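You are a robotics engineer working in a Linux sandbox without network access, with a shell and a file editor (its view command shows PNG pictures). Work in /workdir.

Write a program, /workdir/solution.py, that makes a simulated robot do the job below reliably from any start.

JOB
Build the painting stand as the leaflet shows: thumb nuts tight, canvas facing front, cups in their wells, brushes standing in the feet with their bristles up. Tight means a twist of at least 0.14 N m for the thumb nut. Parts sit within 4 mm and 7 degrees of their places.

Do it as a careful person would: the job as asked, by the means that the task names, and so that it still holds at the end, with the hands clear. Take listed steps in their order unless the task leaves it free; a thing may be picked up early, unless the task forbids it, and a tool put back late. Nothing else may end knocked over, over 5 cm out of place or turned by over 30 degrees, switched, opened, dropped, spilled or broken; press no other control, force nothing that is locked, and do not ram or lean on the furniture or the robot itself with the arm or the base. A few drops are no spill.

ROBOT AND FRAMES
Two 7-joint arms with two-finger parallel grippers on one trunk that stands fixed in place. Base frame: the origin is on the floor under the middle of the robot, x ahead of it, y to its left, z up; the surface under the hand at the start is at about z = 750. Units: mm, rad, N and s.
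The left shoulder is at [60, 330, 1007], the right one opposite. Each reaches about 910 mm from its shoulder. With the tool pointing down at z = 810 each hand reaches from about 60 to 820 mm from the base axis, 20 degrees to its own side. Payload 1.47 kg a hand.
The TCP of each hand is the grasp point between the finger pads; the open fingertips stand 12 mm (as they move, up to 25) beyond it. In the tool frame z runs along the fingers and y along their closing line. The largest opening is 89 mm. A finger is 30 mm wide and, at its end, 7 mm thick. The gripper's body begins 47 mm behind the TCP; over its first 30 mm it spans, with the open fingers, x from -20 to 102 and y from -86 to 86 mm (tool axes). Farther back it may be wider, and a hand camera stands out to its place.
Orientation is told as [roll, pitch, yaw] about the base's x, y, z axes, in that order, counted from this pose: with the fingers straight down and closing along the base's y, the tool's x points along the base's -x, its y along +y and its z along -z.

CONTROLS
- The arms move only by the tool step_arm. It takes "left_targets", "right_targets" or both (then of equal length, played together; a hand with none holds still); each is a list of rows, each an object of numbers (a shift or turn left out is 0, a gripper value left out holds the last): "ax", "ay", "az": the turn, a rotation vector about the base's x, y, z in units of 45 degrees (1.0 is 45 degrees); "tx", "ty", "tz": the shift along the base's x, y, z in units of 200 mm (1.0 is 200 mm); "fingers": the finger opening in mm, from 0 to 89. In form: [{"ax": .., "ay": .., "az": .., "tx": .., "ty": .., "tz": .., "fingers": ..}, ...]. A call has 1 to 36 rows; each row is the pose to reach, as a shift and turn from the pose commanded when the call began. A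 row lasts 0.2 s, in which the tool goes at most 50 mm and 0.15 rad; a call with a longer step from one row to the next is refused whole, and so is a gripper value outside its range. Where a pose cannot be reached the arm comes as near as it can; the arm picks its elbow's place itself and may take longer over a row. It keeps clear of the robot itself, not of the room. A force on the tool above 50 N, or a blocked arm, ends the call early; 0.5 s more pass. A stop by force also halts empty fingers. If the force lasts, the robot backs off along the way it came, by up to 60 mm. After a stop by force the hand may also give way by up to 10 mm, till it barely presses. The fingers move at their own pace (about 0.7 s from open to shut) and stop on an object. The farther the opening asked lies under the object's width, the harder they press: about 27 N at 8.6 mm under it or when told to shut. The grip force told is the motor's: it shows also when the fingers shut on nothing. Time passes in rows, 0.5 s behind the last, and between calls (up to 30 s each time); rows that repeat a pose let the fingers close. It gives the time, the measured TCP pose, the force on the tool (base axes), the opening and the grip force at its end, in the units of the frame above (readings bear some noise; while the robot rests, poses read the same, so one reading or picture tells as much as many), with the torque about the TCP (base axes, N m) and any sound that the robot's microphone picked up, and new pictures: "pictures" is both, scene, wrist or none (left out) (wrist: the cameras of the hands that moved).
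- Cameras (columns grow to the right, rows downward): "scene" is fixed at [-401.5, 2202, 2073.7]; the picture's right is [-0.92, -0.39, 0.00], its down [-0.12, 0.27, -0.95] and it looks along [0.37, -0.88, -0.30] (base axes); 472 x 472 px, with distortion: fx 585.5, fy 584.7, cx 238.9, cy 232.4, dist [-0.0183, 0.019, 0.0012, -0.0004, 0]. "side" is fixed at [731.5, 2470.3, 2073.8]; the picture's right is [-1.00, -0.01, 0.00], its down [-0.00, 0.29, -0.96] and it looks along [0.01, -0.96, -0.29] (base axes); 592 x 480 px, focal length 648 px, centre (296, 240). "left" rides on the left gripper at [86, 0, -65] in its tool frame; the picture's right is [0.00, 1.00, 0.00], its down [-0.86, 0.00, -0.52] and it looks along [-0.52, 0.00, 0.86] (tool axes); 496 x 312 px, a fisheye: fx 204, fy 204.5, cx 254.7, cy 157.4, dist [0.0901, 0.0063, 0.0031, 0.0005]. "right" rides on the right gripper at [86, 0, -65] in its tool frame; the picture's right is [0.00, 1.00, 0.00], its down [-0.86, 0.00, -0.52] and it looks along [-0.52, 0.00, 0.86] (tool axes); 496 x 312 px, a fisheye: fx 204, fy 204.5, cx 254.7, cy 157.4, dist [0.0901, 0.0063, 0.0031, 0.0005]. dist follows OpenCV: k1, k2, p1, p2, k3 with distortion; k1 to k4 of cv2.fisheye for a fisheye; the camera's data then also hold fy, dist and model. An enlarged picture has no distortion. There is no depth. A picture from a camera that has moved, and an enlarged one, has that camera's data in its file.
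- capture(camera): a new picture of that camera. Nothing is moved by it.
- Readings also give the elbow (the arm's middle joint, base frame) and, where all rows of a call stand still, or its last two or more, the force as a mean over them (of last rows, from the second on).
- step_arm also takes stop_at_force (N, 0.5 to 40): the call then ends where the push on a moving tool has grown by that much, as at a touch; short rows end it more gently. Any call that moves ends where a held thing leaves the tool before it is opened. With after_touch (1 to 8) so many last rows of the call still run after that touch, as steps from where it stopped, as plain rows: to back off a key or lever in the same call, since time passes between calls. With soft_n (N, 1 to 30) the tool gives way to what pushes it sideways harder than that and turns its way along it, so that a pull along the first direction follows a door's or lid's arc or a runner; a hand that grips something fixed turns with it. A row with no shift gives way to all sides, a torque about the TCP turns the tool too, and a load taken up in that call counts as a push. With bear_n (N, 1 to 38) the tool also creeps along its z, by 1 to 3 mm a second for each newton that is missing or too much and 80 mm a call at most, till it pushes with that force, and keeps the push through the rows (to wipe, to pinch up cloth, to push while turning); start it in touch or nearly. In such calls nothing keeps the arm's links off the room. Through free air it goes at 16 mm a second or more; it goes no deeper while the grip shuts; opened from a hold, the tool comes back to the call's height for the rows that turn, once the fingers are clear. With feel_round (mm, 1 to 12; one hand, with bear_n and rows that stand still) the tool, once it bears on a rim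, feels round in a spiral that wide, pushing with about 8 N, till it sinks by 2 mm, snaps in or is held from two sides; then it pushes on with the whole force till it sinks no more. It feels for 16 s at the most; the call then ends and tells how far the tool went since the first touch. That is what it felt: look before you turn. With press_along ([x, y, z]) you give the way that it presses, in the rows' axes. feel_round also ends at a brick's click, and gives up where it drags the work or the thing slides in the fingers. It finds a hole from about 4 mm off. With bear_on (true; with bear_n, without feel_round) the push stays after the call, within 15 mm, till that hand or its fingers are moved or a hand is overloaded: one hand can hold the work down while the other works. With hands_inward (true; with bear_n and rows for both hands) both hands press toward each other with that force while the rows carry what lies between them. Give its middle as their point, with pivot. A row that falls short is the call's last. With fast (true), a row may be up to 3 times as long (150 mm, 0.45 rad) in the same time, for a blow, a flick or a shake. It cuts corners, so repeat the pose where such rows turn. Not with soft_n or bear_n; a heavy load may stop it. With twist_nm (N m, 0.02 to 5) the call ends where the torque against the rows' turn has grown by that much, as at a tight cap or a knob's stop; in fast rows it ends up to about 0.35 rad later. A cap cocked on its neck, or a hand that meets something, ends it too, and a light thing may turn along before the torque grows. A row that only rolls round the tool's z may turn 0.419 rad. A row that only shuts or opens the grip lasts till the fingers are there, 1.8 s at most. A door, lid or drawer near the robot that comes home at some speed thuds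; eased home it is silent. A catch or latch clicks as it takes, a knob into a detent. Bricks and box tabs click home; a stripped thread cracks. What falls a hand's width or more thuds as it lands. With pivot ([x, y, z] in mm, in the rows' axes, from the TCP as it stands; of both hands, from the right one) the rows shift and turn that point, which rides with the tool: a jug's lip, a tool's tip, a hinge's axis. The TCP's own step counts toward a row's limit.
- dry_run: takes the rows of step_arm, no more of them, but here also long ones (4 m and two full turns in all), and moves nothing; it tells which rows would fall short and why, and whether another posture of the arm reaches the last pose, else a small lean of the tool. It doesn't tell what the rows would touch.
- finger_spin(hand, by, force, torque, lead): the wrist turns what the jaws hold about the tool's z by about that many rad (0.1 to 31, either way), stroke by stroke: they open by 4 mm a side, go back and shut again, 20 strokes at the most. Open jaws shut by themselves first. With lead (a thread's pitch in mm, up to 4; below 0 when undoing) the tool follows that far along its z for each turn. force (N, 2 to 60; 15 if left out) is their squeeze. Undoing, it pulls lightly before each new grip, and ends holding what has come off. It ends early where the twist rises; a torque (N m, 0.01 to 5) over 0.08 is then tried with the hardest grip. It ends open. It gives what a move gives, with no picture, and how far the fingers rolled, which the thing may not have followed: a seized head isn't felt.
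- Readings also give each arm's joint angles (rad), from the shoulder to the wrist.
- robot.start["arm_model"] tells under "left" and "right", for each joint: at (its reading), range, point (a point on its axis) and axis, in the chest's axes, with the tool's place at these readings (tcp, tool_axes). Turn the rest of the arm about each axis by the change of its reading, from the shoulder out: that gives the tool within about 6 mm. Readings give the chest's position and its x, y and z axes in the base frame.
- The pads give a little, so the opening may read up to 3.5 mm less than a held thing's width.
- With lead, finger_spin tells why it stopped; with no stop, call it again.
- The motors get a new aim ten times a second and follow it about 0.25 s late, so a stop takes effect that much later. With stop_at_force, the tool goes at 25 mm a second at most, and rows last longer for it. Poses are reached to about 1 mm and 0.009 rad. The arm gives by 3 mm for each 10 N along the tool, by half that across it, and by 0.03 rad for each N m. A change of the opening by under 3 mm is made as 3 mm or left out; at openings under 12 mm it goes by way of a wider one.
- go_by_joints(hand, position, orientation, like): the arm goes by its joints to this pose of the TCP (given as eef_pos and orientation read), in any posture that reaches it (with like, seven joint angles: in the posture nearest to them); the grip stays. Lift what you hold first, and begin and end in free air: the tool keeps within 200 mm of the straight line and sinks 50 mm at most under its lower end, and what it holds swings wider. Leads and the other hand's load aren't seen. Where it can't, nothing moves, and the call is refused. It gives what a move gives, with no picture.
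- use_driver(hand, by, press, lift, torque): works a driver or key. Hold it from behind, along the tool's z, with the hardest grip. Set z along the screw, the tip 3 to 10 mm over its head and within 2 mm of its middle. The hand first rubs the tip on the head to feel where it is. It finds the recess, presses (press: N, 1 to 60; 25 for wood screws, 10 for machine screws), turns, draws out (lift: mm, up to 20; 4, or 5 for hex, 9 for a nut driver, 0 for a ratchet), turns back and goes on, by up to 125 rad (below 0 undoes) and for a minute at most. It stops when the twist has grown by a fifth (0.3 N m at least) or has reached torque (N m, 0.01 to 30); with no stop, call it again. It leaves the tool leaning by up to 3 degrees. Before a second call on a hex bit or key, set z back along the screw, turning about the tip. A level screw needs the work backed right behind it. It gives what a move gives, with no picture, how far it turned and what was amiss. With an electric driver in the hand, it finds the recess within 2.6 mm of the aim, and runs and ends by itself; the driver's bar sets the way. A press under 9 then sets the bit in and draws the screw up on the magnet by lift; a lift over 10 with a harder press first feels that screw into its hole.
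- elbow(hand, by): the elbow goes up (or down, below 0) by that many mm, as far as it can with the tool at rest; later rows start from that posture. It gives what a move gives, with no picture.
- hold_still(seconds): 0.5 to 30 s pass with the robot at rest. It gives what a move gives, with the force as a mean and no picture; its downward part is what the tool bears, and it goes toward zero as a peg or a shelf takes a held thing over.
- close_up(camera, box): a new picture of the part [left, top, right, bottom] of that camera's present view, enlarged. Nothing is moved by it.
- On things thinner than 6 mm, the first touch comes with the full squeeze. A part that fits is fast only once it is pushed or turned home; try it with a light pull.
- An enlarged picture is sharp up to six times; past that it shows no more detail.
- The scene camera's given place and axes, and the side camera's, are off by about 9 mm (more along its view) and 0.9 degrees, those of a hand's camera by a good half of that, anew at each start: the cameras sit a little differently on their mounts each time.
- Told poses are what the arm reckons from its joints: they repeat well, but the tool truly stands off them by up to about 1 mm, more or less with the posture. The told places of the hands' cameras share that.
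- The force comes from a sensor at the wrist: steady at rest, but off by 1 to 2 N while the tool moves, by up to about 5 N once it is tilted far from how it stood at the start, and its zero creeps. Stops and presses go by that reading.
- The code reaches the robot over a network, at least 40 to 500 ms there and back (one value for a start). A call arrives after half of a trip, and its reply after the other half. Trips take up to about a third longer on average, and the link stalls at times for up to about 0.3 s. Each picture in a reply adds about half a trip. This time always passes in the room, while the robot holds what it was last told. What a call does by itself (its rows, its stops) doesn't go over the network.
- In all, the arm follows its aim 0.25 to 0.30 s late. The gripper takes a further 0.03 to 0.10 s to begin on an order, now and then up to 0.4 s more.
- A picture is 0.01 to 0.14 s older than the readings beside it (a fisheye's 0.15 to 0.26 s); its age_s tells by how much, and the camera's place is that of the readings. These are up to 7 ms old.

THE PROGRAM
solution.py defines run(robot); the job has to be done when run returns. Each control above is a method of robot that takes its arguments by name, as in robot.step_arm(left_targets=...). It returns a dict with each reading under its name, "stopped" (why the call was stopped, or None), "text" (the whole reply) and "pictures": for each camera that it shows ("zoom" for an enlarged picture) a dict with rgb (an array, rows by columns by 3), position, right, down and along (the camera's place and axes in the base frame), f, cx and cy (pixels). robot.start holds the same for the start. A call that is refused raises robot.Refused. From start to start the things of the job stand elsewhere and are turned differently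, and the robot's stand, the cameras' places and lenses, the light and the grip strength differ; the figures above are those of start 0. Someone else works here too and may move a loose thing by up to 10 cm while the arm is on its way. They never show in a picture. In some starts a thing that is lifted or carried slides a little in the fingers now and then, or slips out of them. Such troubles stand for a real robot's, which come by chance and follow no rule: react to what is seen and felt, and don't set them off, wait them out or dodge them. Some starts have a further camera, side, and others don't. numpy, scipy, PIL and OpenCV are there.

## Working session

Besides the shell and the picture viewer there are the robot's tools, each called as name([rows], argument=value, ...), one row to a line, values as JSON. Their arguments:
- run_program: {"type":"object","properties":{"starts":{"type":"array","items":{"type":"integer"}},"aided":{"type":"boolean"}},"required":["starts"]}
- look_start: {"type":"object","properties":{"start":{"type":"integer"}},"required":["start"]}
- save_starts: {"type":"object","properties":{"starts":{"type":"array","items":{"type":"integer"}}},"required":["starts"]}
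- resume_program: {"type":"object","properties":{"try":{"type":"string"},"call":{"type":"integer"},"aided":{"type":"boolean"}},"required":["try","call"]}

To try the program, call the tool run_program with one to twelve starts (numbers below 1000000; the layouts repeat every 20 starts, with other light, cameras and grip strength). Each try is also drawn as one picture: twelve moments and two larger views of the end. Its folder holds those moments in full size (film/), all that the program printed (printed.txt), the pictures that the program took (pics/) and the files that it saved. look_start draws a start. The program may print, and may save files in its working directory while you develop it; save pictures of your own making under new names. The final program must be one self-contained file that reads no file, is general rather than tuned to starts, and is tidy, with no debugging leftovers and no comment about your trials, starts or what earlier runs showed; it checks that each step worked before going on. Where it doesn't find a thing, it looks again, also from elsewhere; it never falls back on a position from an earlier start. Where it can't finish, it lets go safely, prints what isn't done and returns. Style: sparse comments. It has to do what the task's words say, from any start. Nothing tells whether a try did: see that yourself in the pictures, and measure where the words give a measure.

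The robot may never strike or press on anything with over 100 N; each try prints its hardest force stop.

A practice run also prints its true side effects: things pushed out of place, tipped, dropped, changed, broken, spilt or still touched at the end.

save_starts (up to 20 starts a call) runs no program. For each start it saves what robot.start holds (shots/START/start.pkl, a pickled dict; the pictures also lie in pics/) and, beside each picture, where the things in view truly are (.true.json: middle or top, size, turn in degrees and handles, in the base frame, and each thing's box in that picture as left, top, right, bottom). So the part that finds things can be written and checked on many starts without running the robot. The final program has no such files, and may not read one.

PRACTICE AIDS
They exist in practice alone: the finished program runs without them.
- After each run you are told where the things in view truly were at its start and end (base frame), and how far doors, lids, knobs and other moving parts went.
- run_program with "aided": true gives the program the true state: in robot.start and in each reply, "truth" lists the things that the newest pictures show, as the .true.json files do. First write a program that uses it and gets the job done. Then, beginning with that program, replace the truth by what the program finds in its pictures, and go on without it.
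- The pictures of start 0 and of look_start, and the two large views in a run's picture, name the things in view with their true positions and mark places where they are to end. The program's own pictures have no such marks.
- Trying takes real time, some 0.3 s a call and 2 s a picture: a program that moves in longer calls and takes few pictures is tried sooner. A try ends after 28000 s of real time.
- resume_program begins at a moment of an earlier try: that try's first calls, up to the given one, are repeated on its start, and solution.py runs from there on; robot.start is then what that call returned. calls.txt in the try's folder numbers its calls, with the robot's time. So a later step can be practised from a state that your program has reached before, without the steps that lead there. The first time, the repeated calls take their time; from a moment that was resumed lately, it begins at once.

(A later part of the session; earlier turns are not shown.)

```bash
cd /workdir; ls; wc -l src/*.py; cat build.py
```

```text
build.py
d0000_after.jpg
dev.py
dims.py
dr.py
e.py
e0.py
e1.py
e2.py
e3.py
e4.py
e5.py
explib.py
f1.txt
f2.txt
fake.py
h1.py
h2.py
lost.py
mont.py
off.py
p.py
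pics
rect.py
rigs
runs
shots
slips.py
sm.py
solution.py
src
src_015
src_016
src_017
src_018
src_024
src_025
start0
sub.py
t_all.sh
t_beam.py
t_c.py
t_cup.py
t_drop.py
t_fat.py
t_grp.py
t_h.py
t_nut.py
t_p.py
t_plan.py
t_rec.py
t_rim.py
t_see.py
t_watch.py
t_way.py
tl.py
tx.py
v
vv.py
   169 src/00_head.py
   120 src/10_shape.py
   131 src/15_kinds.py
    25 src/20_paint.py
   214 src/30_fit.py
   304 src/35_find.py
   119 src/36_hunt.py
   145 src/40_kin.py
   125 src/45_arm.py
   374 src/50_plan.py
   285 src/60_look.py
   258 src/70_act.py
   276 src/75_shift.py
   361 src/80_job.py
  2906 total
"""python3 build.py [final | extra.py]"""
import sys,glob,re
arg=sys.argv[1] if len(sys.argv)>1 else ''
s=''.join(open(f).read() for f in sorted(glob.glob('/workdir/src/*.py')))
if arg=='final':
    s=''.join(l for l in s.splitlines(True) if not re.match(r'\s*dev\.',l))
else:
    s+='\n\n'+open('/workdir/dev.py').read()+('\n\n'+open(arg).read() if arg else '')
open(sys.argv[2] if len(sys.argv)>2 else '/workdir/solution.py','w').write(s)
```

```bash
cd /workdir; cat src/00_head.py src/10_shape.py src/15_kinds.py
```

```text
"""Builds the painting stand of the leaflet with two arms and their hand cameras.

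Lengths are in mm, angles in rad, forces in N. A pose is a 4 x 4 matrix in the base frame.
"""
import contextlib
import copy
import functools
import itertools

import cv2
import numpy as np
from scipy.sparse.csgraph import dijkstra
from scipy.spatial.transform import Rotation

HANDS = ('left', 'right')
X, Y, Z = np.eye(3)
DEG = np.pi / 180


# ---------------------------------------------------------------- geometry

def turn(vector):
    return cv2.Rodrigues(np.asarray(vector, float))[0]


def turn_of(R):
    return Rotation.from_matrix(R[:3, :3]).as_rotvec()


def pose(p=(0, 0, 0), R=None):
    T = np.eye(4)
    T[:3, 3] = p
    if R is not None:
        T[:3, :3] = R
    return T


def spin(vector):
    return pose(R=turn(vector))


def inv(T):
    return pose(-T[:3, :3].T @ T[:3, 3], T[:3, :3].T)


def apply(T, points):
    return np.asarray(points, float) @ T[:3, :3].T + T[:3, 3]


def nudged(T, twist):
    """T shifted and turned about its own origin, both in base axes."""
    return pose(T[:3, 3] + twist[:3], turn(twist[3:]) @ T[:3, :3])


def twist_between(A, B):
    return np.r_[B[:3, 3] - A[:3, 3], turn_of(B[:3, :3] @ A[:3, :3].T)]


def norm(v):
    return np.linalg.norm(v, axis=-1)


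def unit(v):
    v = np.asarray(v, float)
    return v / (norm(v)[..., None] + 1e-12)


def cross(a, b):
    return a[..., [1, 2, 0]] * b[..., [2, 0, 1]] - a[..., [2, 0, 1]] * b[..., [1, 2, 0]]


def angle(a, b):
    return np.arccos(np.clip(np.sum(unit(a) * unit(b), axis=-1), -1, 1))


CORNERS = np.array(list(itertools.product((-1., 1.), repeat=3)))


class Boxes:
    """A set of oriented boxes."""

    def __init__(self, centre=(), half=(), axes=None):
        self.centre = np.asarray(centre, float).reshape(-1, 3)
        self.half = np.asarray(half, float).reshape(-1, 3)
        self.axes = np.tile(np.eye(3), (len(self.half), 1, 1)) if axes is None else np.asarray(axes)

    @staticmethod
    def spans(*spans):
        s = np.array(spans, float).reshape(-1, 3, 2)
        return Boxes(s.mean(2), np.abs(s[..., 1] - s[..., 0]) / 2)

    @staticmethod
    def join(sets):
        sets = [Boxes()] + list(sets)
        return Boxes(*(np.concatenate([getattr(s, k) for s in sets]) for k in ('centre', 'half', 'axes')))

    def __len__(self):
        return len(self.half)

    def __add__(self, other):
        return Boxes.join([self, other])

    def __getitem__(self, which):
        return Boxes(self.centre[which], self.half[which], self.axes[which].reshape(-1, 3, 3))

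    def at(self, T):
        return Boxes(apply(T, self.centre), self.half, T[:3, :3] @ self.axes)

    def grown(self, by):
        return Boxes(self.centre, np.maximum(self.half + by, 0.01), self.axes)

    def corners(self):
        return (self.centre[:, None] + (CORNERS * self.half[:, None]) @ self.axes.transpose(0, 2, 1)).reshape(-1, 3)

    def distance(self, points):
        """From each point to each box."""
        local = (np.asarray(points)[None] - self.centre[:, None]) @ self.axes
        return norm(np.maximum(np.abs(local) - self.half[:, None], 0)).T

    def crossings(self, points, eye):
        """Per box, point and axis: at what share of the way to the eye the box's two faces are passed."""
        start = (points[None] - self.centre[:, None]) @ self.axes
        ray = (eye - points)[None] @ self.axes
        ray[np.abs(ray) < 1e-9] = 1e-9
        a, b = (-self.half[:, None] - start) / ray, (self.half[:, None] - start) / ray
        return np.minimum(a, b), np.maximum(a, b)

    def hides(self, points, eye):
        if not len(self) or not len(points):
            return np.zeros(len(points), bool)
        enter, leave = self.crossings(points, eye)
        enter = enter.max(2)
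        return ((leave.min(2) > np.maximum(enter, 0)) & (enter < 1)).any(0)

    def first_hits(self, points, eye):
        """Per point, the height at which a look at it from the eye first meets a box, and the number of that face."""
        share, face = np.zeros((2, len(points)))
        for k in range(len(self)):
            (enter,), (leave,) = self[[k]].crossings(points, eye)
            last = functools.reduce(np.minimum, leave.T)
            nearer = (last > functools.reduce(np.maximum, enter.T, share)) & (last < 1)
            share[nearer], face[nearer] = last[nearer], 3 * k + leave[nearer].argmin(1)
        return points[:, 2] + share * (eye[2] - points[:, 2]), face

    def gaps(self, other, limit=40.0):
        """Per box, a lower bound of its distance to the other set; below 0 where they overlap."""
        out = np.full(len(self), float(limit))
        if not len(self) or not len(other):
            return out
        i, j = np.nonzero(other.distance(self.centre) - norm(self.half)[:, None] < limit)
        if not len(i):
            return out
        A, a, b = self.axes[i].transpose(0, 2, 1), self.half[i], other.half[j]
        R = A @ other.axes[j]
        t = np.einsum('nij,nj->ni', A, other.centre[j] - self.centre[i])
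        M = np.abs(R)
        gap = np.maximum((np.abs(t) - a - np.einsum('nij,nj->ni', M, b)).max(1),
                         (np.abs(np.einsum('ni,nij->nj', t, R)) - b - np.einsum('ni,nij->nj', a, M)).max(1))
        p, q = [1, 2, 0], [2, 0, 1]
        across = (np.abs(t[:, q, None] * R[:, p] - t[:, p, None] * R[:, q])
                  - a[:, p, None] * M[:, q] - a[:, q, None] * M[:, p]
                  - b[:, None, p] * M[:, :, q] - b[:, None, q] * M[:, :, p])
        length = np.sqrt(np.maximum(1 - R ** 2, 1e-12))
        gap = np.maximum(gap, np.where(length > 0.05, across / length, -1e9).max((1, 2)))
        np.minimum.at(out, i, gap)
        return out

    def gap(self, other, limit=40.0):
        return self.gaps(other, limit).min(initial=limit)


# ---------------------------------------------------------------- shapes

BEVEL = 0.5


class Shape:
    """What a part fills (boxes) and shows (edges), in its own frame."""

    def __init__(self, paint, step=2.5):
        self.paint, self.step = paint, step
        self.solid = Boxes()
        self.opaque = Boxes()
        self.rows = []
        self.tubes = []

    def fill(self, *spans):
        self.solid += Boxes.spans(*spans)
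        self.opaque += Boxes.spans(*spans).grown(-0.15)
        return self

    def edge(self, a, b, n1, n2, depth, hole=False, count=None):
        a, b = np.array(a, float), np.array(b, float)
        length = norm(b - a)
        count = count or int(np.clip(round(length / self.step), 5, 48))
        margin = min(1.0, 0.2 * length) / length
        weight = 1.5 if hole else np.sqrt(length / count / self.step)
        for t in np.linspace(margin, 1 - margin, count):
            self.rows.append(np.r_[a + t * (b - a), (b - a) / length, n1, n2, depth, hole, weight])

    def prism(self, outline, axis, low, high, sides=True):
        """Edges of a counter-clockwise outline drawn out along an axis."""
        u, v, w = np.roll(np.eye(3), -axis - 1, 0)
        points = [a * u + b * v for a, b in outline]
        for before, a, b in zip(points[-1:] + points, points, points[1:] + points[:1]):
            normal, previous = unit(cross(b - a, w)), unit(cross(a - before, w))
            for level, cap in ((low, -w), (high, w)):
                self.edge(a + level * w, b + level * w, cap, normal, high - low)
            if sides and cross(previous, normal) @ w > 0:
                self.edge(a + low * w, a + high * w, previous, normal, min(norm(b - a), norm(a - before)))
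        return self

    def slab(self, x, y, z):
        self.prism([(x[0], y[0]), (x[1], y[0]), (x[1], y[1]), (x[0], y[1])], 2, *z)
        return self.fill((x, y, z))

    def slot(self, x, y, size, *levels):
        """Rims of a rectangular hole; a level is (z, the side that the face looks to)."""
        a, b = size[0] / 2, size[1] / 2
        for z, side in levels:
            for s in (-1, 1):
                self.edge((x + s * a, y - b, z), (x + s * a, y + b, z), side * Z, -s * X, 99, True)
                self.edge((x - a, y + s * b, z), (x + a, y + s * b, z), side * Z, -s * Y, 99, True)
        return self

    def ring(self, x, y, radius, *levels, hole=True, depth=99, count=20):
        for z, side in levels:
            for t in np.arange(count) * 2 * np.pi / count:
                out = np.array([np.cos(t), np.sin(t), 0])
                self.rows.append(np.r_[np.array([x, y, z]) + radius * out, cross(Z, out), side * Z,
                                       -out if hole else out, depth, hole, 1.5 if hole else 1.0])
        return self

    def band(self, z, radius):
        """The line round a rod at which its paint ends."""
        for t in np.arange(0, 360, 15) * DEG:
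            out = np.array([np.cos(t), np.sin(t), 0])
            self.rows.append(np.r_[radius * out + z * Z, cross(Z, out), out, 5 * Z, 99, True, 1.0])
        return self

    def tube(self, low, high, radius, top=None, painted=True):
        self.tubes.append((low, high, radius, radius if top is None else top, painted))
        return self

    def done(self):
        self.table = np.array(self.rows).reshape(-1, 15)
        corners = self.solid.corners()
        self.low, self.high = corners.min(0), corners.max(0)
        points = np.random.default_rng(0).uniform(self.low, self.high, (400, 3))
        self.core = points[self.opaque.distance(points).min(1) == 0][:80]
        return self

    def scaled(self, scale):
        shape = copy.copy(self)
        shape.table = np.c_[self.table[:, :3] * scale, self.table[:, 3:]]
        shape.opaque = Boxes(self.opaque.centre * scale, self.opaque.half * scale)
        return shape

    def seen_from(self, eye, focal):
        """Edge points facing the eye: places, tangents, outward sides, weights, and
        kinds (0 outline, 1 crease, 2 rim of a hole, 3 outline of another colour)."""
        t = self.table
        way = eye - t[:, :3]
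        far = norm(way)
        f1, f2 = (way * t[:, 6:9]).sum(1) / far, (way * t[:, 9:12]).sum(1) / far
        hole = t[:, 13] > 0
        crease = (np.minimum(f1, f2) > 0) & ~hole
        narrow = np.minimum(f1, f2) * t[:, 12] * focal / far < 5
        keep = np.where(hole, f1 > 0.15, (np.maximum(f1, f2) > 0) & ~(crease & narrow))
        kind = np.where(hole, 2, crease * 1)
        out = t[:, 6:9] + t[:, 9:12]
        graze = unit(cross(way, t[:, 3:6]))
        graze = np.where(crease[:, None], unit(out), graze * np.sign((graze * out).sum(1))[:, None])
        P = t[:, :3] + BEVEL * (graze - out) * ~hole[:, None]
        parts = [(P[keep], t[keep, 3:6], out[keep], t[keep, 14], kind[keep])]
        reach = np.hypot(eye[0], eye[1])
        for low, high, r0, r1, painted in self.tubes:
            if reach > 1.5 * r0:
                s = np.linspace(0.08, 0.92, int(np.clip((high - low) / self.step * 1.5, 4, 30)))
                for side in (-1, 1):
                    t = np.arctan2(eye[1], eye[0]) + side * np.arccos(r0 / reach)
                    out = np.array([np.cos(t), np.sin(t), 0])
                    a, b = r0 * out + low * Z, r1 * out + high * Z
                    ones = np.ones((len(s), 1))
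                    parts.append((a + s[:, None] * (b - a), ones * unit(b - a), ones * out, ones[:, 0],
                                  np.full(len(s), 0 if painted else 3)))
        P, tangent, out, weight, kind = (np.concatenate(c) for c in zip(*parts))
        keep = ~self.opaque.hides(P + 0.4 * out, eye)
        return P[keep], tangent[keep], out[keep], weight[keep], kind[keep]


def rotations(axis, count, flip=None):
    turns = [spin(axis * 2 * np.pi * k / count) for k in range(count)]
    return turns + ([T @ spin(flip * np.pi) for T in turns] if flip is not None else [])


class Kind(Shape):
    """A part of the kit. Its frame lies as the stand's does once it is built in:
    x to the back, y to the left, z up."""

    def __init__(self, name, paint, grams, turns=(np.eye(4),), rests=(Z,), step=2.5):
        super().__init__(paint, step)
        self.name, self.weight, self.turns, self.rests = name, grams / 102, list(turns), rests
        self.pinches, self.props = [], Boxes()
        self.round = len(self.turns) >= 12
        self.handle, self.upright, self.play = np.zeros(3), 0.0, (0.3, 0.3, 0.3, 0.003, 0.003, 0.005)
        self.heart, self.aside, self.perch = np.zeros(3), np.zeros(3), 0.0

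    def fancy(self, grasps, middles):
        """What speaks against these grasps for building it in."""
        coaxial = (1 + grasps[..., 2, 2]) * 50 + norm(grasps[..., :2, 3])
        return norm(middles - self.handle) / 35 + self.upright * coaxial

    def way(self, T):
        """The level direction in which it is longest at this pose."""
        return unit(T[:3, np.argmax((self.high - self.low) * norm(T[:2, :3].T))] * (1, 1, 0))

    def props_at(self, T):
        way = self.way(T)
        return self.props.at(pose(T[:3, 3], np.c_[way, cross(Z, way), Z]))

    def pinch(self, axis, *faces):
        """The fingers may close along this axis on these spans."""
        self.pinches.append((axis, Boxes.spans(*faces)))
        return self

    def bar(self, x, y, z, *axes):
        for axis in axes:
            self.pinch(axis, (x, y, z))
        return self.slab(x, y, z)

    def disc(self, radius, low, high):
        for a in (0, 30 * DEG, 60 * DEG):
            self.solid += Boxes([(0, 0, (low + high) / 2)], [(radius, 0.27 * radius, (high - low) / 2)]).at(spin(a * Z))
            self.solid += Boxes([(0, 0, (low + high) / 2)], [(0.27 * radius, radius, (high - low) / 2)]).at(spin(a * Z))
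        for a in (0, 45 * DEG):
            self.opaque += Boxes([(0, 0, (low + high) / 2)], [(0.7 * radius, 0.7 * radius, (high - low) / 2 - 0.1)]).at(spin(a * Z))
        return self


POST_Y, FOOT_Y, WELL_Y, BRUSH_X, BEAM_TOP, SHOULDER, GROOVE = 66.0, 100.0, 102.0, -64.0, 32.0, 89.0, -1.0


def kit():
    both = (-1, 1)
    beam = Kind('beam', 'beech', 200)
    a, b = FOOT_Y - 9.3, FOOT_Y + 9.3
    beam.prism([(-120, 0), (120, 0), (120, 32), (b, 32), (b, 12), (a, 12), (a, 32), (-a, 32), (-a, 12), (-b, 12),
                (-b, 32), (-120, 32)], 0, -24, 24)
    beam.fill(*[((-24, 24), y, (0, 32)) for y in ((-a, a), (b, 120), (-120, -b))], ((-24, 24), (-120, 120), (0, 12)))
    beam.slot(0, 0, (8.5, 20.5), (32, 1))

    post = Kind('post', 'beech', 22, rotations(Z, 4), (X,)).bar((-6, 6), (-6, 6), (-111, SHOULDER), 0)
    post.tube(SHOULDER, 111, 3, painted=False).ring(0, 0, 3, (111, 1), hole=False, count=12)
    post.solid += Boxes.spans(((-3, 3), (-3, 3), (SHOULDER, 111)))
    post.opaque += Boxes.spans(((-2.1, 2.1), (-2.1, 2.1), (SHOULDER, 110.8)))

    foot = Kind('foot', 'beech', 42, rests=(Z, Y, X))
    foot.prism([(-13, -80), (13, -80), (13, 80), (-13, 80), (-13, 24.4), (-0.7, 24.4), (-0.7, -24.4), (-13, -24.4)],
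               1, -9, 9).ring(BRUSH_X, 0, 3.8, (13, 1))
    legs = [(x, (-9, 9), (-13, 13)) for x in ((-80, -24.4), (24.4, 80))]
    bridge = ((-24.4, 24.4), (-9, 9), (-0.7, 13))
    foot.fill(bridge, *legs).pinch(1, bridge, *legs).pinch(2, legs[0]).pinch(2, legs[1])

    block = Kind('block', 'walnut', 18, rotations(Z, 4, X), step=2.0).bar((-16, 16), (-16, 16), (-15, 15), 0, 2)
    block.slot(0, 0, (12.8, 12.8), (15, 1), (-15, -1))

    faces = ((7, 1), (-7, -1))
    ledge = Kind('ledge', 'beech', 100, rests=(Z, X)).bar((-27.5, 27.5), (-124, 124), (-7, 7), 0, 2)
    ledge.pinch(0, ((-27.5, -20), (-50, 50), (GROOVE + 1, 7)))
    ledge.solid = Boxes.spans(((-27.5, 27.5), (-124, 124), (-7, GROOVE)), ((-27.5, -20), (-76, 76), (-7, 7)),
                              ((-3, 27.5), (-76, 76), (-7, 7)), *[((-27.5, 27.5), (s * 76, s * 124), (-7, 7)) for s in both])
    ledge.slot(5.5, 0, (9.1, 21.1), *faces).slot(-11.5, 0, (17, 152), (7, 1))
    clamp = Kind('clamp', 'cherry', 70, rests=(Z, X)).bar((-24.5, 24.5), (-84, 84), (-7, 7), 0, 2)
    clamp.slot(12.5, 0, (9, 21), *faces).slot(-4.5, 0, (17, 152), (-7, -1))
    rail = Kind('rail', 'beech', 30, rotations(Z, 2, X), (Z, X)).bar((-12, 12), (-84, 84), (-6, 6), 0, 2)
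    rail.slot(0, 0, (9, 21), (6, 1), (-6, -1))
    for side in both:
        beam.slot(0, side * POST_Y, (12.1, 12.1), (32, 1))
        ledge.slot(5.5, side * POST_Y, (12.6, 12.6), *faces).ring(-0.5, side * WELL_Y, 15.4, (7, 1), count=32)
        clamp.slot(12.5, side * POST_Y, (12.6, 12.6), *faces)
        rail.ring(0, side * POST_Y, 3.6, (6, 1), (-6, -1))

    canvas = Kind('canvas', 'linen', 60, rests=(Z, X, Y), step=4).bar((-8, 8), (-75, 75), (-50, 50), 0)
    mast = Kind('mast', 'cherry', 25, rotations(Z, 2, X), (X, Y)).bar((-4, 4), (-10, 10), (-120, 120), 0, 1)

    washer = Kind('washer', 'steel', 8, rotations(Z, 24, X), step=1.5).disc(10, -2, 2)
    washer.ring(0, 0, 10, (2, 1), (-2, -1), hole=False, depth=4, count=32).ring(0, 0, 3.6, (2, 1), (-2, -1))
    washer.pinch(0, ((-10, 10), (-1, 1), (-2, 2)))

    nut = Kind('nut', 'brass', 45, rotations(Z, 12), (Z, X), 1.5).disc(13, -2, 7.5).disc(7.2, -7.5, -2)
    nut.prism([(13.5 * np.cos(t), 13.5 * np.sin(t)) for t in (np.arange(12) + 0.5) * 30 * DEG], 2, -2, 7.5, False)
    nut.ring(0, 0, 3.2, (7.5, 1), (-7.5, -1)).ring(0, 0, 7.2, (-7.5, -1), hole=False, depth=5)
    nut.tube(-2, 7.5, 13.2).tube(-7.5, -2, 7.2)
    nut.pinch(0, ((-13, 13), (-3, 3), (-2, 7.5))).pinch(0, ((-7.2, 7.2), (-3, 3), (-7.5, -2)))

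    cup = Kind('cup', 'steel', 10, rotations(Z, 24), (Z, X), 2.0).disc(15, -14, 14).tube(-14, 14, 15)
    cup.ring(0, 0, 15, (-14, -1), hole=False, count=32).ring(0, 0, 14.7, (14, 1), count=48).band(14, 15)
    cup.pinch(0, ((-15, 15), (-1, 1), (-14, 14)))

    brush = Kind('brush', 'red', 6, rotations(Z, 24), (X,)).fill(((-3.6, 3.6), (-3.6, 3.6), (-65, 65)))
    brush.opaque = Boxes.spans(((-2.4, 2.4), (-2.4, 2.4), (-64, 48)))
    brush.tube(-63, 24.7, 3.5).band(24.7, 3.5).tube(24.7, 46.7, 3.5, 2.8, False).tube(54, 63, 2.6, 0.5, False)
    brush.ring(0, 0, 3.2, (-65, -1), hole=False, count=10).pinch(0, ((-3.6, 3.6), (-1, 1), (-65, 26)))
    beam.play, post.play = (1.2, 1.2, 1.0, 0.003, 0.003, 0.003), (0.2, 0.2, 0.3, 0.0015, 0.0015, 0.006)
    canvas.play = brush.play = (0.8, 0.8, 0.4, 0.005, 0.015, 0.01)
    block.play = nut.play = washer.play = (0.4, 0.4, 0.4, 0.01, 0.01, 0.05)
    post.handle, brush.handle, nut.upright = -45 * Z, -15 * Z, 10.0
    canvas.props = Boxes.spans(*[((-41, 41), (s * 8.5, s * 15), (-50, -37)) for s in both])
    post.props = mast.props = Boxes.spans(*[((s * 64, s * 75), (-24, 24), (-13, -5)) for s in both])
    brush.props = Boxes.spans(*[((s * 25, s * 35), (-9.5, 9.5), (-10, 3)) for s in both])
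    washer.props = Boxes.spans(((-4, 4), (-4, 4), (-9, -2)))
    post.heart, brush.heart, canvas.aside = -11 * Z, -18 * Z, -16 * X
    post.perch = mast.perch = washer.perch = brush.perch = 7.0
    return {k.name: k.done() for k in (beam, post, foot, block, ledge, canvas, clamp, rail, mast, washer, nut, cup, brush)}


KIT = kit()
STOCK = [KIT[name] for name in ('ledge', 'clamp', 'canvas', 'mast', 'post', 'post', 'foot', 'foot', 'rail', 'block',
                                'block', 'brush', 'brush', 'nut', 'nut', 'cup', 'cup', 'washer', 'washer')]
```

```bash
cd /workdir; cat src/20_paint.py src/30_fit.py
```

```text
# Colours as log(R/G), log(G/B) under white light, and their spreads.
PAINTS = {'beech': (0.30, 0.43, 0.09, 0.16), 'cherry': (0.57, 0.52, 0.14, 0.2), 'walnut': (0.38, 0.24, 0.14, 0.15),
          'brass': (0.25, 1.0, 0.14, 0.4), 'red': (1.1, 0.0, 0.5, 0.3), 'steel': (0.0, 0.02, 0.15, 0.22),
          'linen': (0.03, 0.03, 0.13, 0.18)}


def chroma(rgb, tint):
    log = np.log(rgb + 4.0)
    return log[..., 0] - log[..., 1] - tint[0], log[..., 1] - log[..., 2] - tint[1]


def sky_blue(rgb, tint):
    return np.clip((-0.07 - chroma(rgb, tint)[1]) / 0.12, 0, 1)


def likeness(rgb, paint, tint, spread=1.0):
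    u, v = chroma(rgb, tint)
    u0, v0, du, dv = np.multiply(PAINTS[paint], (1, 1, spread, spread))
    if paint == 'linen':
        v = np.maximum(v, v0)
    burnt = np.clip((rgb[..., 0] - 235) / 15, 0, 1)
    u, v = np.maximum(u, burnt * u0), np.where(burnt > 0, np.maximum(v, np.minimum(v0, 0.5 * burnt * v0 + 2 * v)), v)
    return 1 / (1 + (((u - u0) / du) ** 2 + ((v - v0) / dv) ** 2) ** 2 / 4)


# ---------------------------------------------------------------- pictures and fitting

class Eye:
    """A hand camera: how it sits on its mount and how it tints."""

    def __init__(self):
        self.mount = np.eye(4)
        self.tint = np.zeros(2)


class Station:
    """One resting pose of a camera; sway is how far it stands off the told place."""

    def __init__(self, eye, told, blind):
        self.eye, self.told, self.blind = eye, told, blind
        self.sway, self.firm = np.zeros(6), False

    @property
    def T(self):
        return nudged(self.told @ self.eye.mount, self.sway)


def camera_pose(picture):
    u, _, v = np.linalg.svd(np.c_[picture['right'], picture['down'], picture['along']])
    return pose(picture['position'], u @ v)


class View:
    def __init__(self, picture, station):
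        self.station = station
        self.rgb = picture['rgb']
        self.f = np.array([picture['f'], picture.get('fy', picture['f'])])
        self.centre = np.array([picture['cx'], picture['cy']]) - 0.5
        self.bend = picture['dist'] if picture.get('model') == 'fisheye' else None

    def pixels(self, local):
        if self.bend is None:
            return self.centre + self.f * local[:, :2] / np.maximum(local[:, 2:], 1e-3)
        r = norm(local[:, :2]) + 1e-9
        t = np.arctan2(r, local[:, 2])
        t = t * np.polyval(np.r_[self.bend[::-1], 1], t * t)
        return self.centre + self.f * local[:, :2] * (t / r)[:, None]

    def project(self, points):
        return self.pixels(apply(inv(self.station.T), np.atleast_2d(points)))

    def inside(self, uv, margin=3):
        h, w = self.rgb.shape[:2]
        ok = (uv[:, 0] > margin) & (uv[:, 0] < w - 1 - margin) & (uv[:, 1] > margin) & (uv[:, 1] < h - 1 - margin)
        return ok if self.bend is None else ok & (norm(uv - self.centre) < 238)

    def sample(self, uv):
        uv = uv.astype(np.float32)
        return cv2.remap(self.rgb.astype(np.float32), uv[..., 0], uv[..., 1], cv2.INTER_LINEAR,
                         borderMode=cv2.BORDER_REPLICATE)


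class Body:
    """A shape at a pose, tied to places in the room or on other bodies: sigma holds mm along and rad about
    the given axes. The colour of a shaded one counts less."""

    def __init__(self, shape, T, sigma, axes=None, shaded=False):
        self.shape, self.T, self.ties, self.shaded = shape, T.copy(), [(None, T.copy())], shaded
        frame = np.kron(np.eye(2), np.eye(3) if axes is None else axes)
        self.info = frame @ np.diag(1 / np.square(np.array(sigma, float))) @ frame.T
        self.score = self.worth = self.count = self.lead = 0.0
        self.flat, self.traces = False, []

    def credit(self, share):
        self.score += share
        self.worth += share * self.count


class Trace:
    """The edges of one body in one view, and the steps in the picture that lie near them."""

    def __init__(self, body, view, blind, reach):
        self.body, self.view = body, view
        eye = view.station.T[:3, 3]
        P, tangent, out, weight, kind = body.shape.seen_from(apply(inv(body.T), eye), view.f[0])
        world, R = apply(body.T, P), body.T[:3, :3]
        uv = view.project(world)
        along = (view.project(world + 0.1 * tangent @ R.T) - uv) * 10
        scale = view.f[0] / norm(world - eye)
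        keep = view.inside(uv, 4) & (norm(along) > 0.2 * scale)
        keep[keep] = ~blind.hides(world[keep] + 0.3 * out[keep] @ R.T, eye)
        self.P, self.weight, self.kind = P[keep], weight[keep], kind[keep]
        if not keep.any():
            return
        self.uv, along, self.scale = uv[keep], unit(along[keep]), scale[keep]
        self.normal = along[:, ::-1] * (1, -1)
        outward = view.project(world[keep] + 0.1 * out[keep] @ R.T) - self.uv
        self.normal[(outward * self.normal).sum(1) < 0] *= -1
        self.find_steps(along, int(np.clip(reach * np.median(self.scale), 3, 45)) + 4)

    def find_steps(self, along, reach):
        s = np.arange(-reach, reach + 1.0)
        line = self.uv[:, None] + s[None, :, None] * self.normal[:, None]
        wide = np.clip(0.3 * np.median(self.scale), 0.7, 2.0)
        strip = self.view.sample(np.concatenate([line + k * wide * along[:, None] for k in (-1, 0, 1)]))
        strip = cv2.GaussianBlur(strip.reshape(3, *line.shape[:2], 3).mean(0), (5, 1), 0.8)
        step = np.zeros_like(strip)
        step[:, 1:-1] = strip[:, 2:] - strip[:, :-2]
        grey = step.mean(2, keepdims=True)
        power = np.sqrt(grey[..., 0] ** 2 + 2 * ((step - grey) ** 2).sum(2)) / (strip.mean(2) + 50)
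        paint, tint = self.body.shape.paint, self.view.station.eye.tint
        inner = np.roll(likeness(strip, paint, tint, 1 + self.body.shaded), 3, 1)
        outer = np.roll(likeness(strip, paint, tint), -3, 1)
        kind = self.kind[:, None]
        suits = np.where(kind == 0, (0.1 + 0.9 * inner) * (1 - 0.6 * outer),
                         np.where(kind == 1, 0.1 + 0.5 * np.minimum(inner, outer),
                                  np.where(kind == 2, 0.1 + 0.9 * inner, 0.7)))
        a, b, c = np.roll(power, 1, 1), power, np.roll(power, -1, 1)
        merit = np.where((b > a) & (b >= c), b * b / (b * b + 0.06 ** 2) * suits, 0)
        merit[:, :3] = merit[:, -3:] = 0
        best = np.argsort(-merit, 1)[:, :4]
        self.merit = np.take_along_axis(merit, best, 1)
        self.offset = np.take_along_axis(s + 0.5 * (a - c) / np.minimum(a - 2 * b + c, -1e-9), best, 1)
        self.offset[self.merit == 0] = 1e3

    def misses(self):
        """How far each step lies from the edge as it now projects, and that edge's gradient."""
        C = self.view.station.T
        world = apply(self.body.T, self.P)
        local = apply(inv(C), world)
        at = (self.view.pixels(local) * self.normal).sum(1)
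        slope = np.stack([(self.view.pixels(local + 0.01 * e) * self.normal).sum(1) - at for e in (X, Y, Z)], 1)
        miss = self.offset - (at - (self.uv * self.normal).sum(1))[:, None]
        return miss, 100 * slope @ C[:3, :3].T, world


def springs(item, sway):
    """What keeps a body, a station or a camera in place: (body or None, stiffness, stretch, lever on that body)."""
    if isinstance(item, Station):
        yield None, np.diag((1e4 if item.firm else 1) / np.square(np.repeat(sway, 3))), item.sway, None
    elif isinstance(item, Eye):
        yield None, np.diag(1 / np.square(np.repeat((6, 0.012), 3))), twist_between(np.eye(4), item.mount), None
    else:
        for host, place in item.ties:
            frame = host.T if host else np.eye(4)
            yield host, item.info, twist_between(frame @ place, item.T), frame[:3, :3] @ place[:3, 3]


def fit(bodies, views, blind=Boxes(), reach=4.0, sway=None, mounts=False):
    """Moves the bodies (and, if asked, the cameras) till their edges lie on those in the views."""
    stations = list({id(v.station): v.station for v in views}.values())
    free = list(bodies) + (stations if sway else []) + (list({s.eye: 0 for s in stations}) if mounts else [])
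    slot = {id(item): slice(6 * i, 6 * i + 6) for i, item in enumerate(free)}
    stages = [reach]
    while stages[-1] > 0.6:
        stages.append(stages[-1] / 2.5)
    for stage in stages + [0.0]:
        traces = []
        for body in bodies:
            others = Boxes.join([blind] + [b.shape.opaque.at(b.T) for b in bodies if b is not body])
            traces += [Trace(body, v, others + v.station.blind, stage) for v in views]
        traces = [t for t in traces if len(t.P)]
        for share in (0.6, 0.4, 0.25):
            H, g = np.zeros((6 * len(free),) * 2), np.zeros(6 * len(free))
            for item in free:
                for host, info, off, lever in springs(item, sway):
                    J = np.zeros((6, len(g)))
                    J[:, slot[id(item)]] = np.eye(6)
                    if host:
                        J[:, slot[id(host)]] = np.kron([[0, 1], [0, 0]], np.cross(np.eye(3), lever)) - np.eye(6)
                    H += J.T @ info @ J
                    g -= J.T @ info @ off
            for t in traces:
                miss, slope, world = t.misses()
                sigma = np.maximum(share * stage * t.scale, 0.9)[:, None]
                odds = t.merit * np.exp(-0.5 * np.minimum((miss / sigma) ** 2, 60))
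                total = odds.sum(1) + 1e-12
                wanted = (odds * miss).sum(1) / total
                weight = t.weight * total / (total + 0.12) / (1 + (sigma[:, 0] / 1.5) ** 2)
                C = t.view.station.T
                # The last column stands for blur and rounding, which make a thing look a little fat or thin.
                J = np.c_[np.zeros((len(world), len(g))), t.kind != 1]
                J[:, slot[id(t.body)]] = np.c_[slope, cross(world - t.body.T[:3, 3], slope)]
                moved = -np.c_[slope, cross(world - C[:3, 3], slope)]
                if sway:
                    J[:, slot[id(t.view.station)]] = moved
                if mounts:
                    J[:, slot[id(t.view.station.eye)]] = moved @ np.kron(np.eye(2), t.view.station.told[:3, :3])
                N, pull = J.T @ (J * weight[:, None]), J.T @ (weight * wanted)
                fat = N[:-1, -1] / (N[-1, -1] + 1)
                H += N[:-1, :-1] - np.outer(fat, N[-1, :-1])
                g += pull[:-1] - fat * pull[-1]
            change = np.linalg.solve(H, g)
            for item in free:
                k = slot[id(item)]
                if isinstance(item, Body):
                    item.T = nudged(item.T, change[k])
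                elif isinstance(item, Station):
                    item.sway = item.sway + change[k]
                else:
                    item.mount = nudged(item.mount, change[k])
    for body in bodies:
        rate(body, [t for t in traces if t.body is body])
    return traces


def rate(body, traces):
    """score: the share of its edges that the pictures bear out; worth: by how much those outweigh the rest."""
    body.score = body.worth = body.count = 0.0
    if traces:
        met = np.concatenate([np.minimum(2.5 * (t.merit * (np.abs(t.misses()[0]) < np.maximum(1.3, 0.25 * t.scale)[:, None]))
                                         .max(1), 1) for t in traces])
        kind, weight = np.concatenate([t.kind for t in traces]), np.concatenate([t.weight for t in traces])
        weight = weight * np.where(kind == 1, 0.25, 1)
        body.count = weight.sum()
        body.score = (met * weight).sum() / (body.count + 3)
        body.worth = ((met - 0.55) * weight).sum()
```

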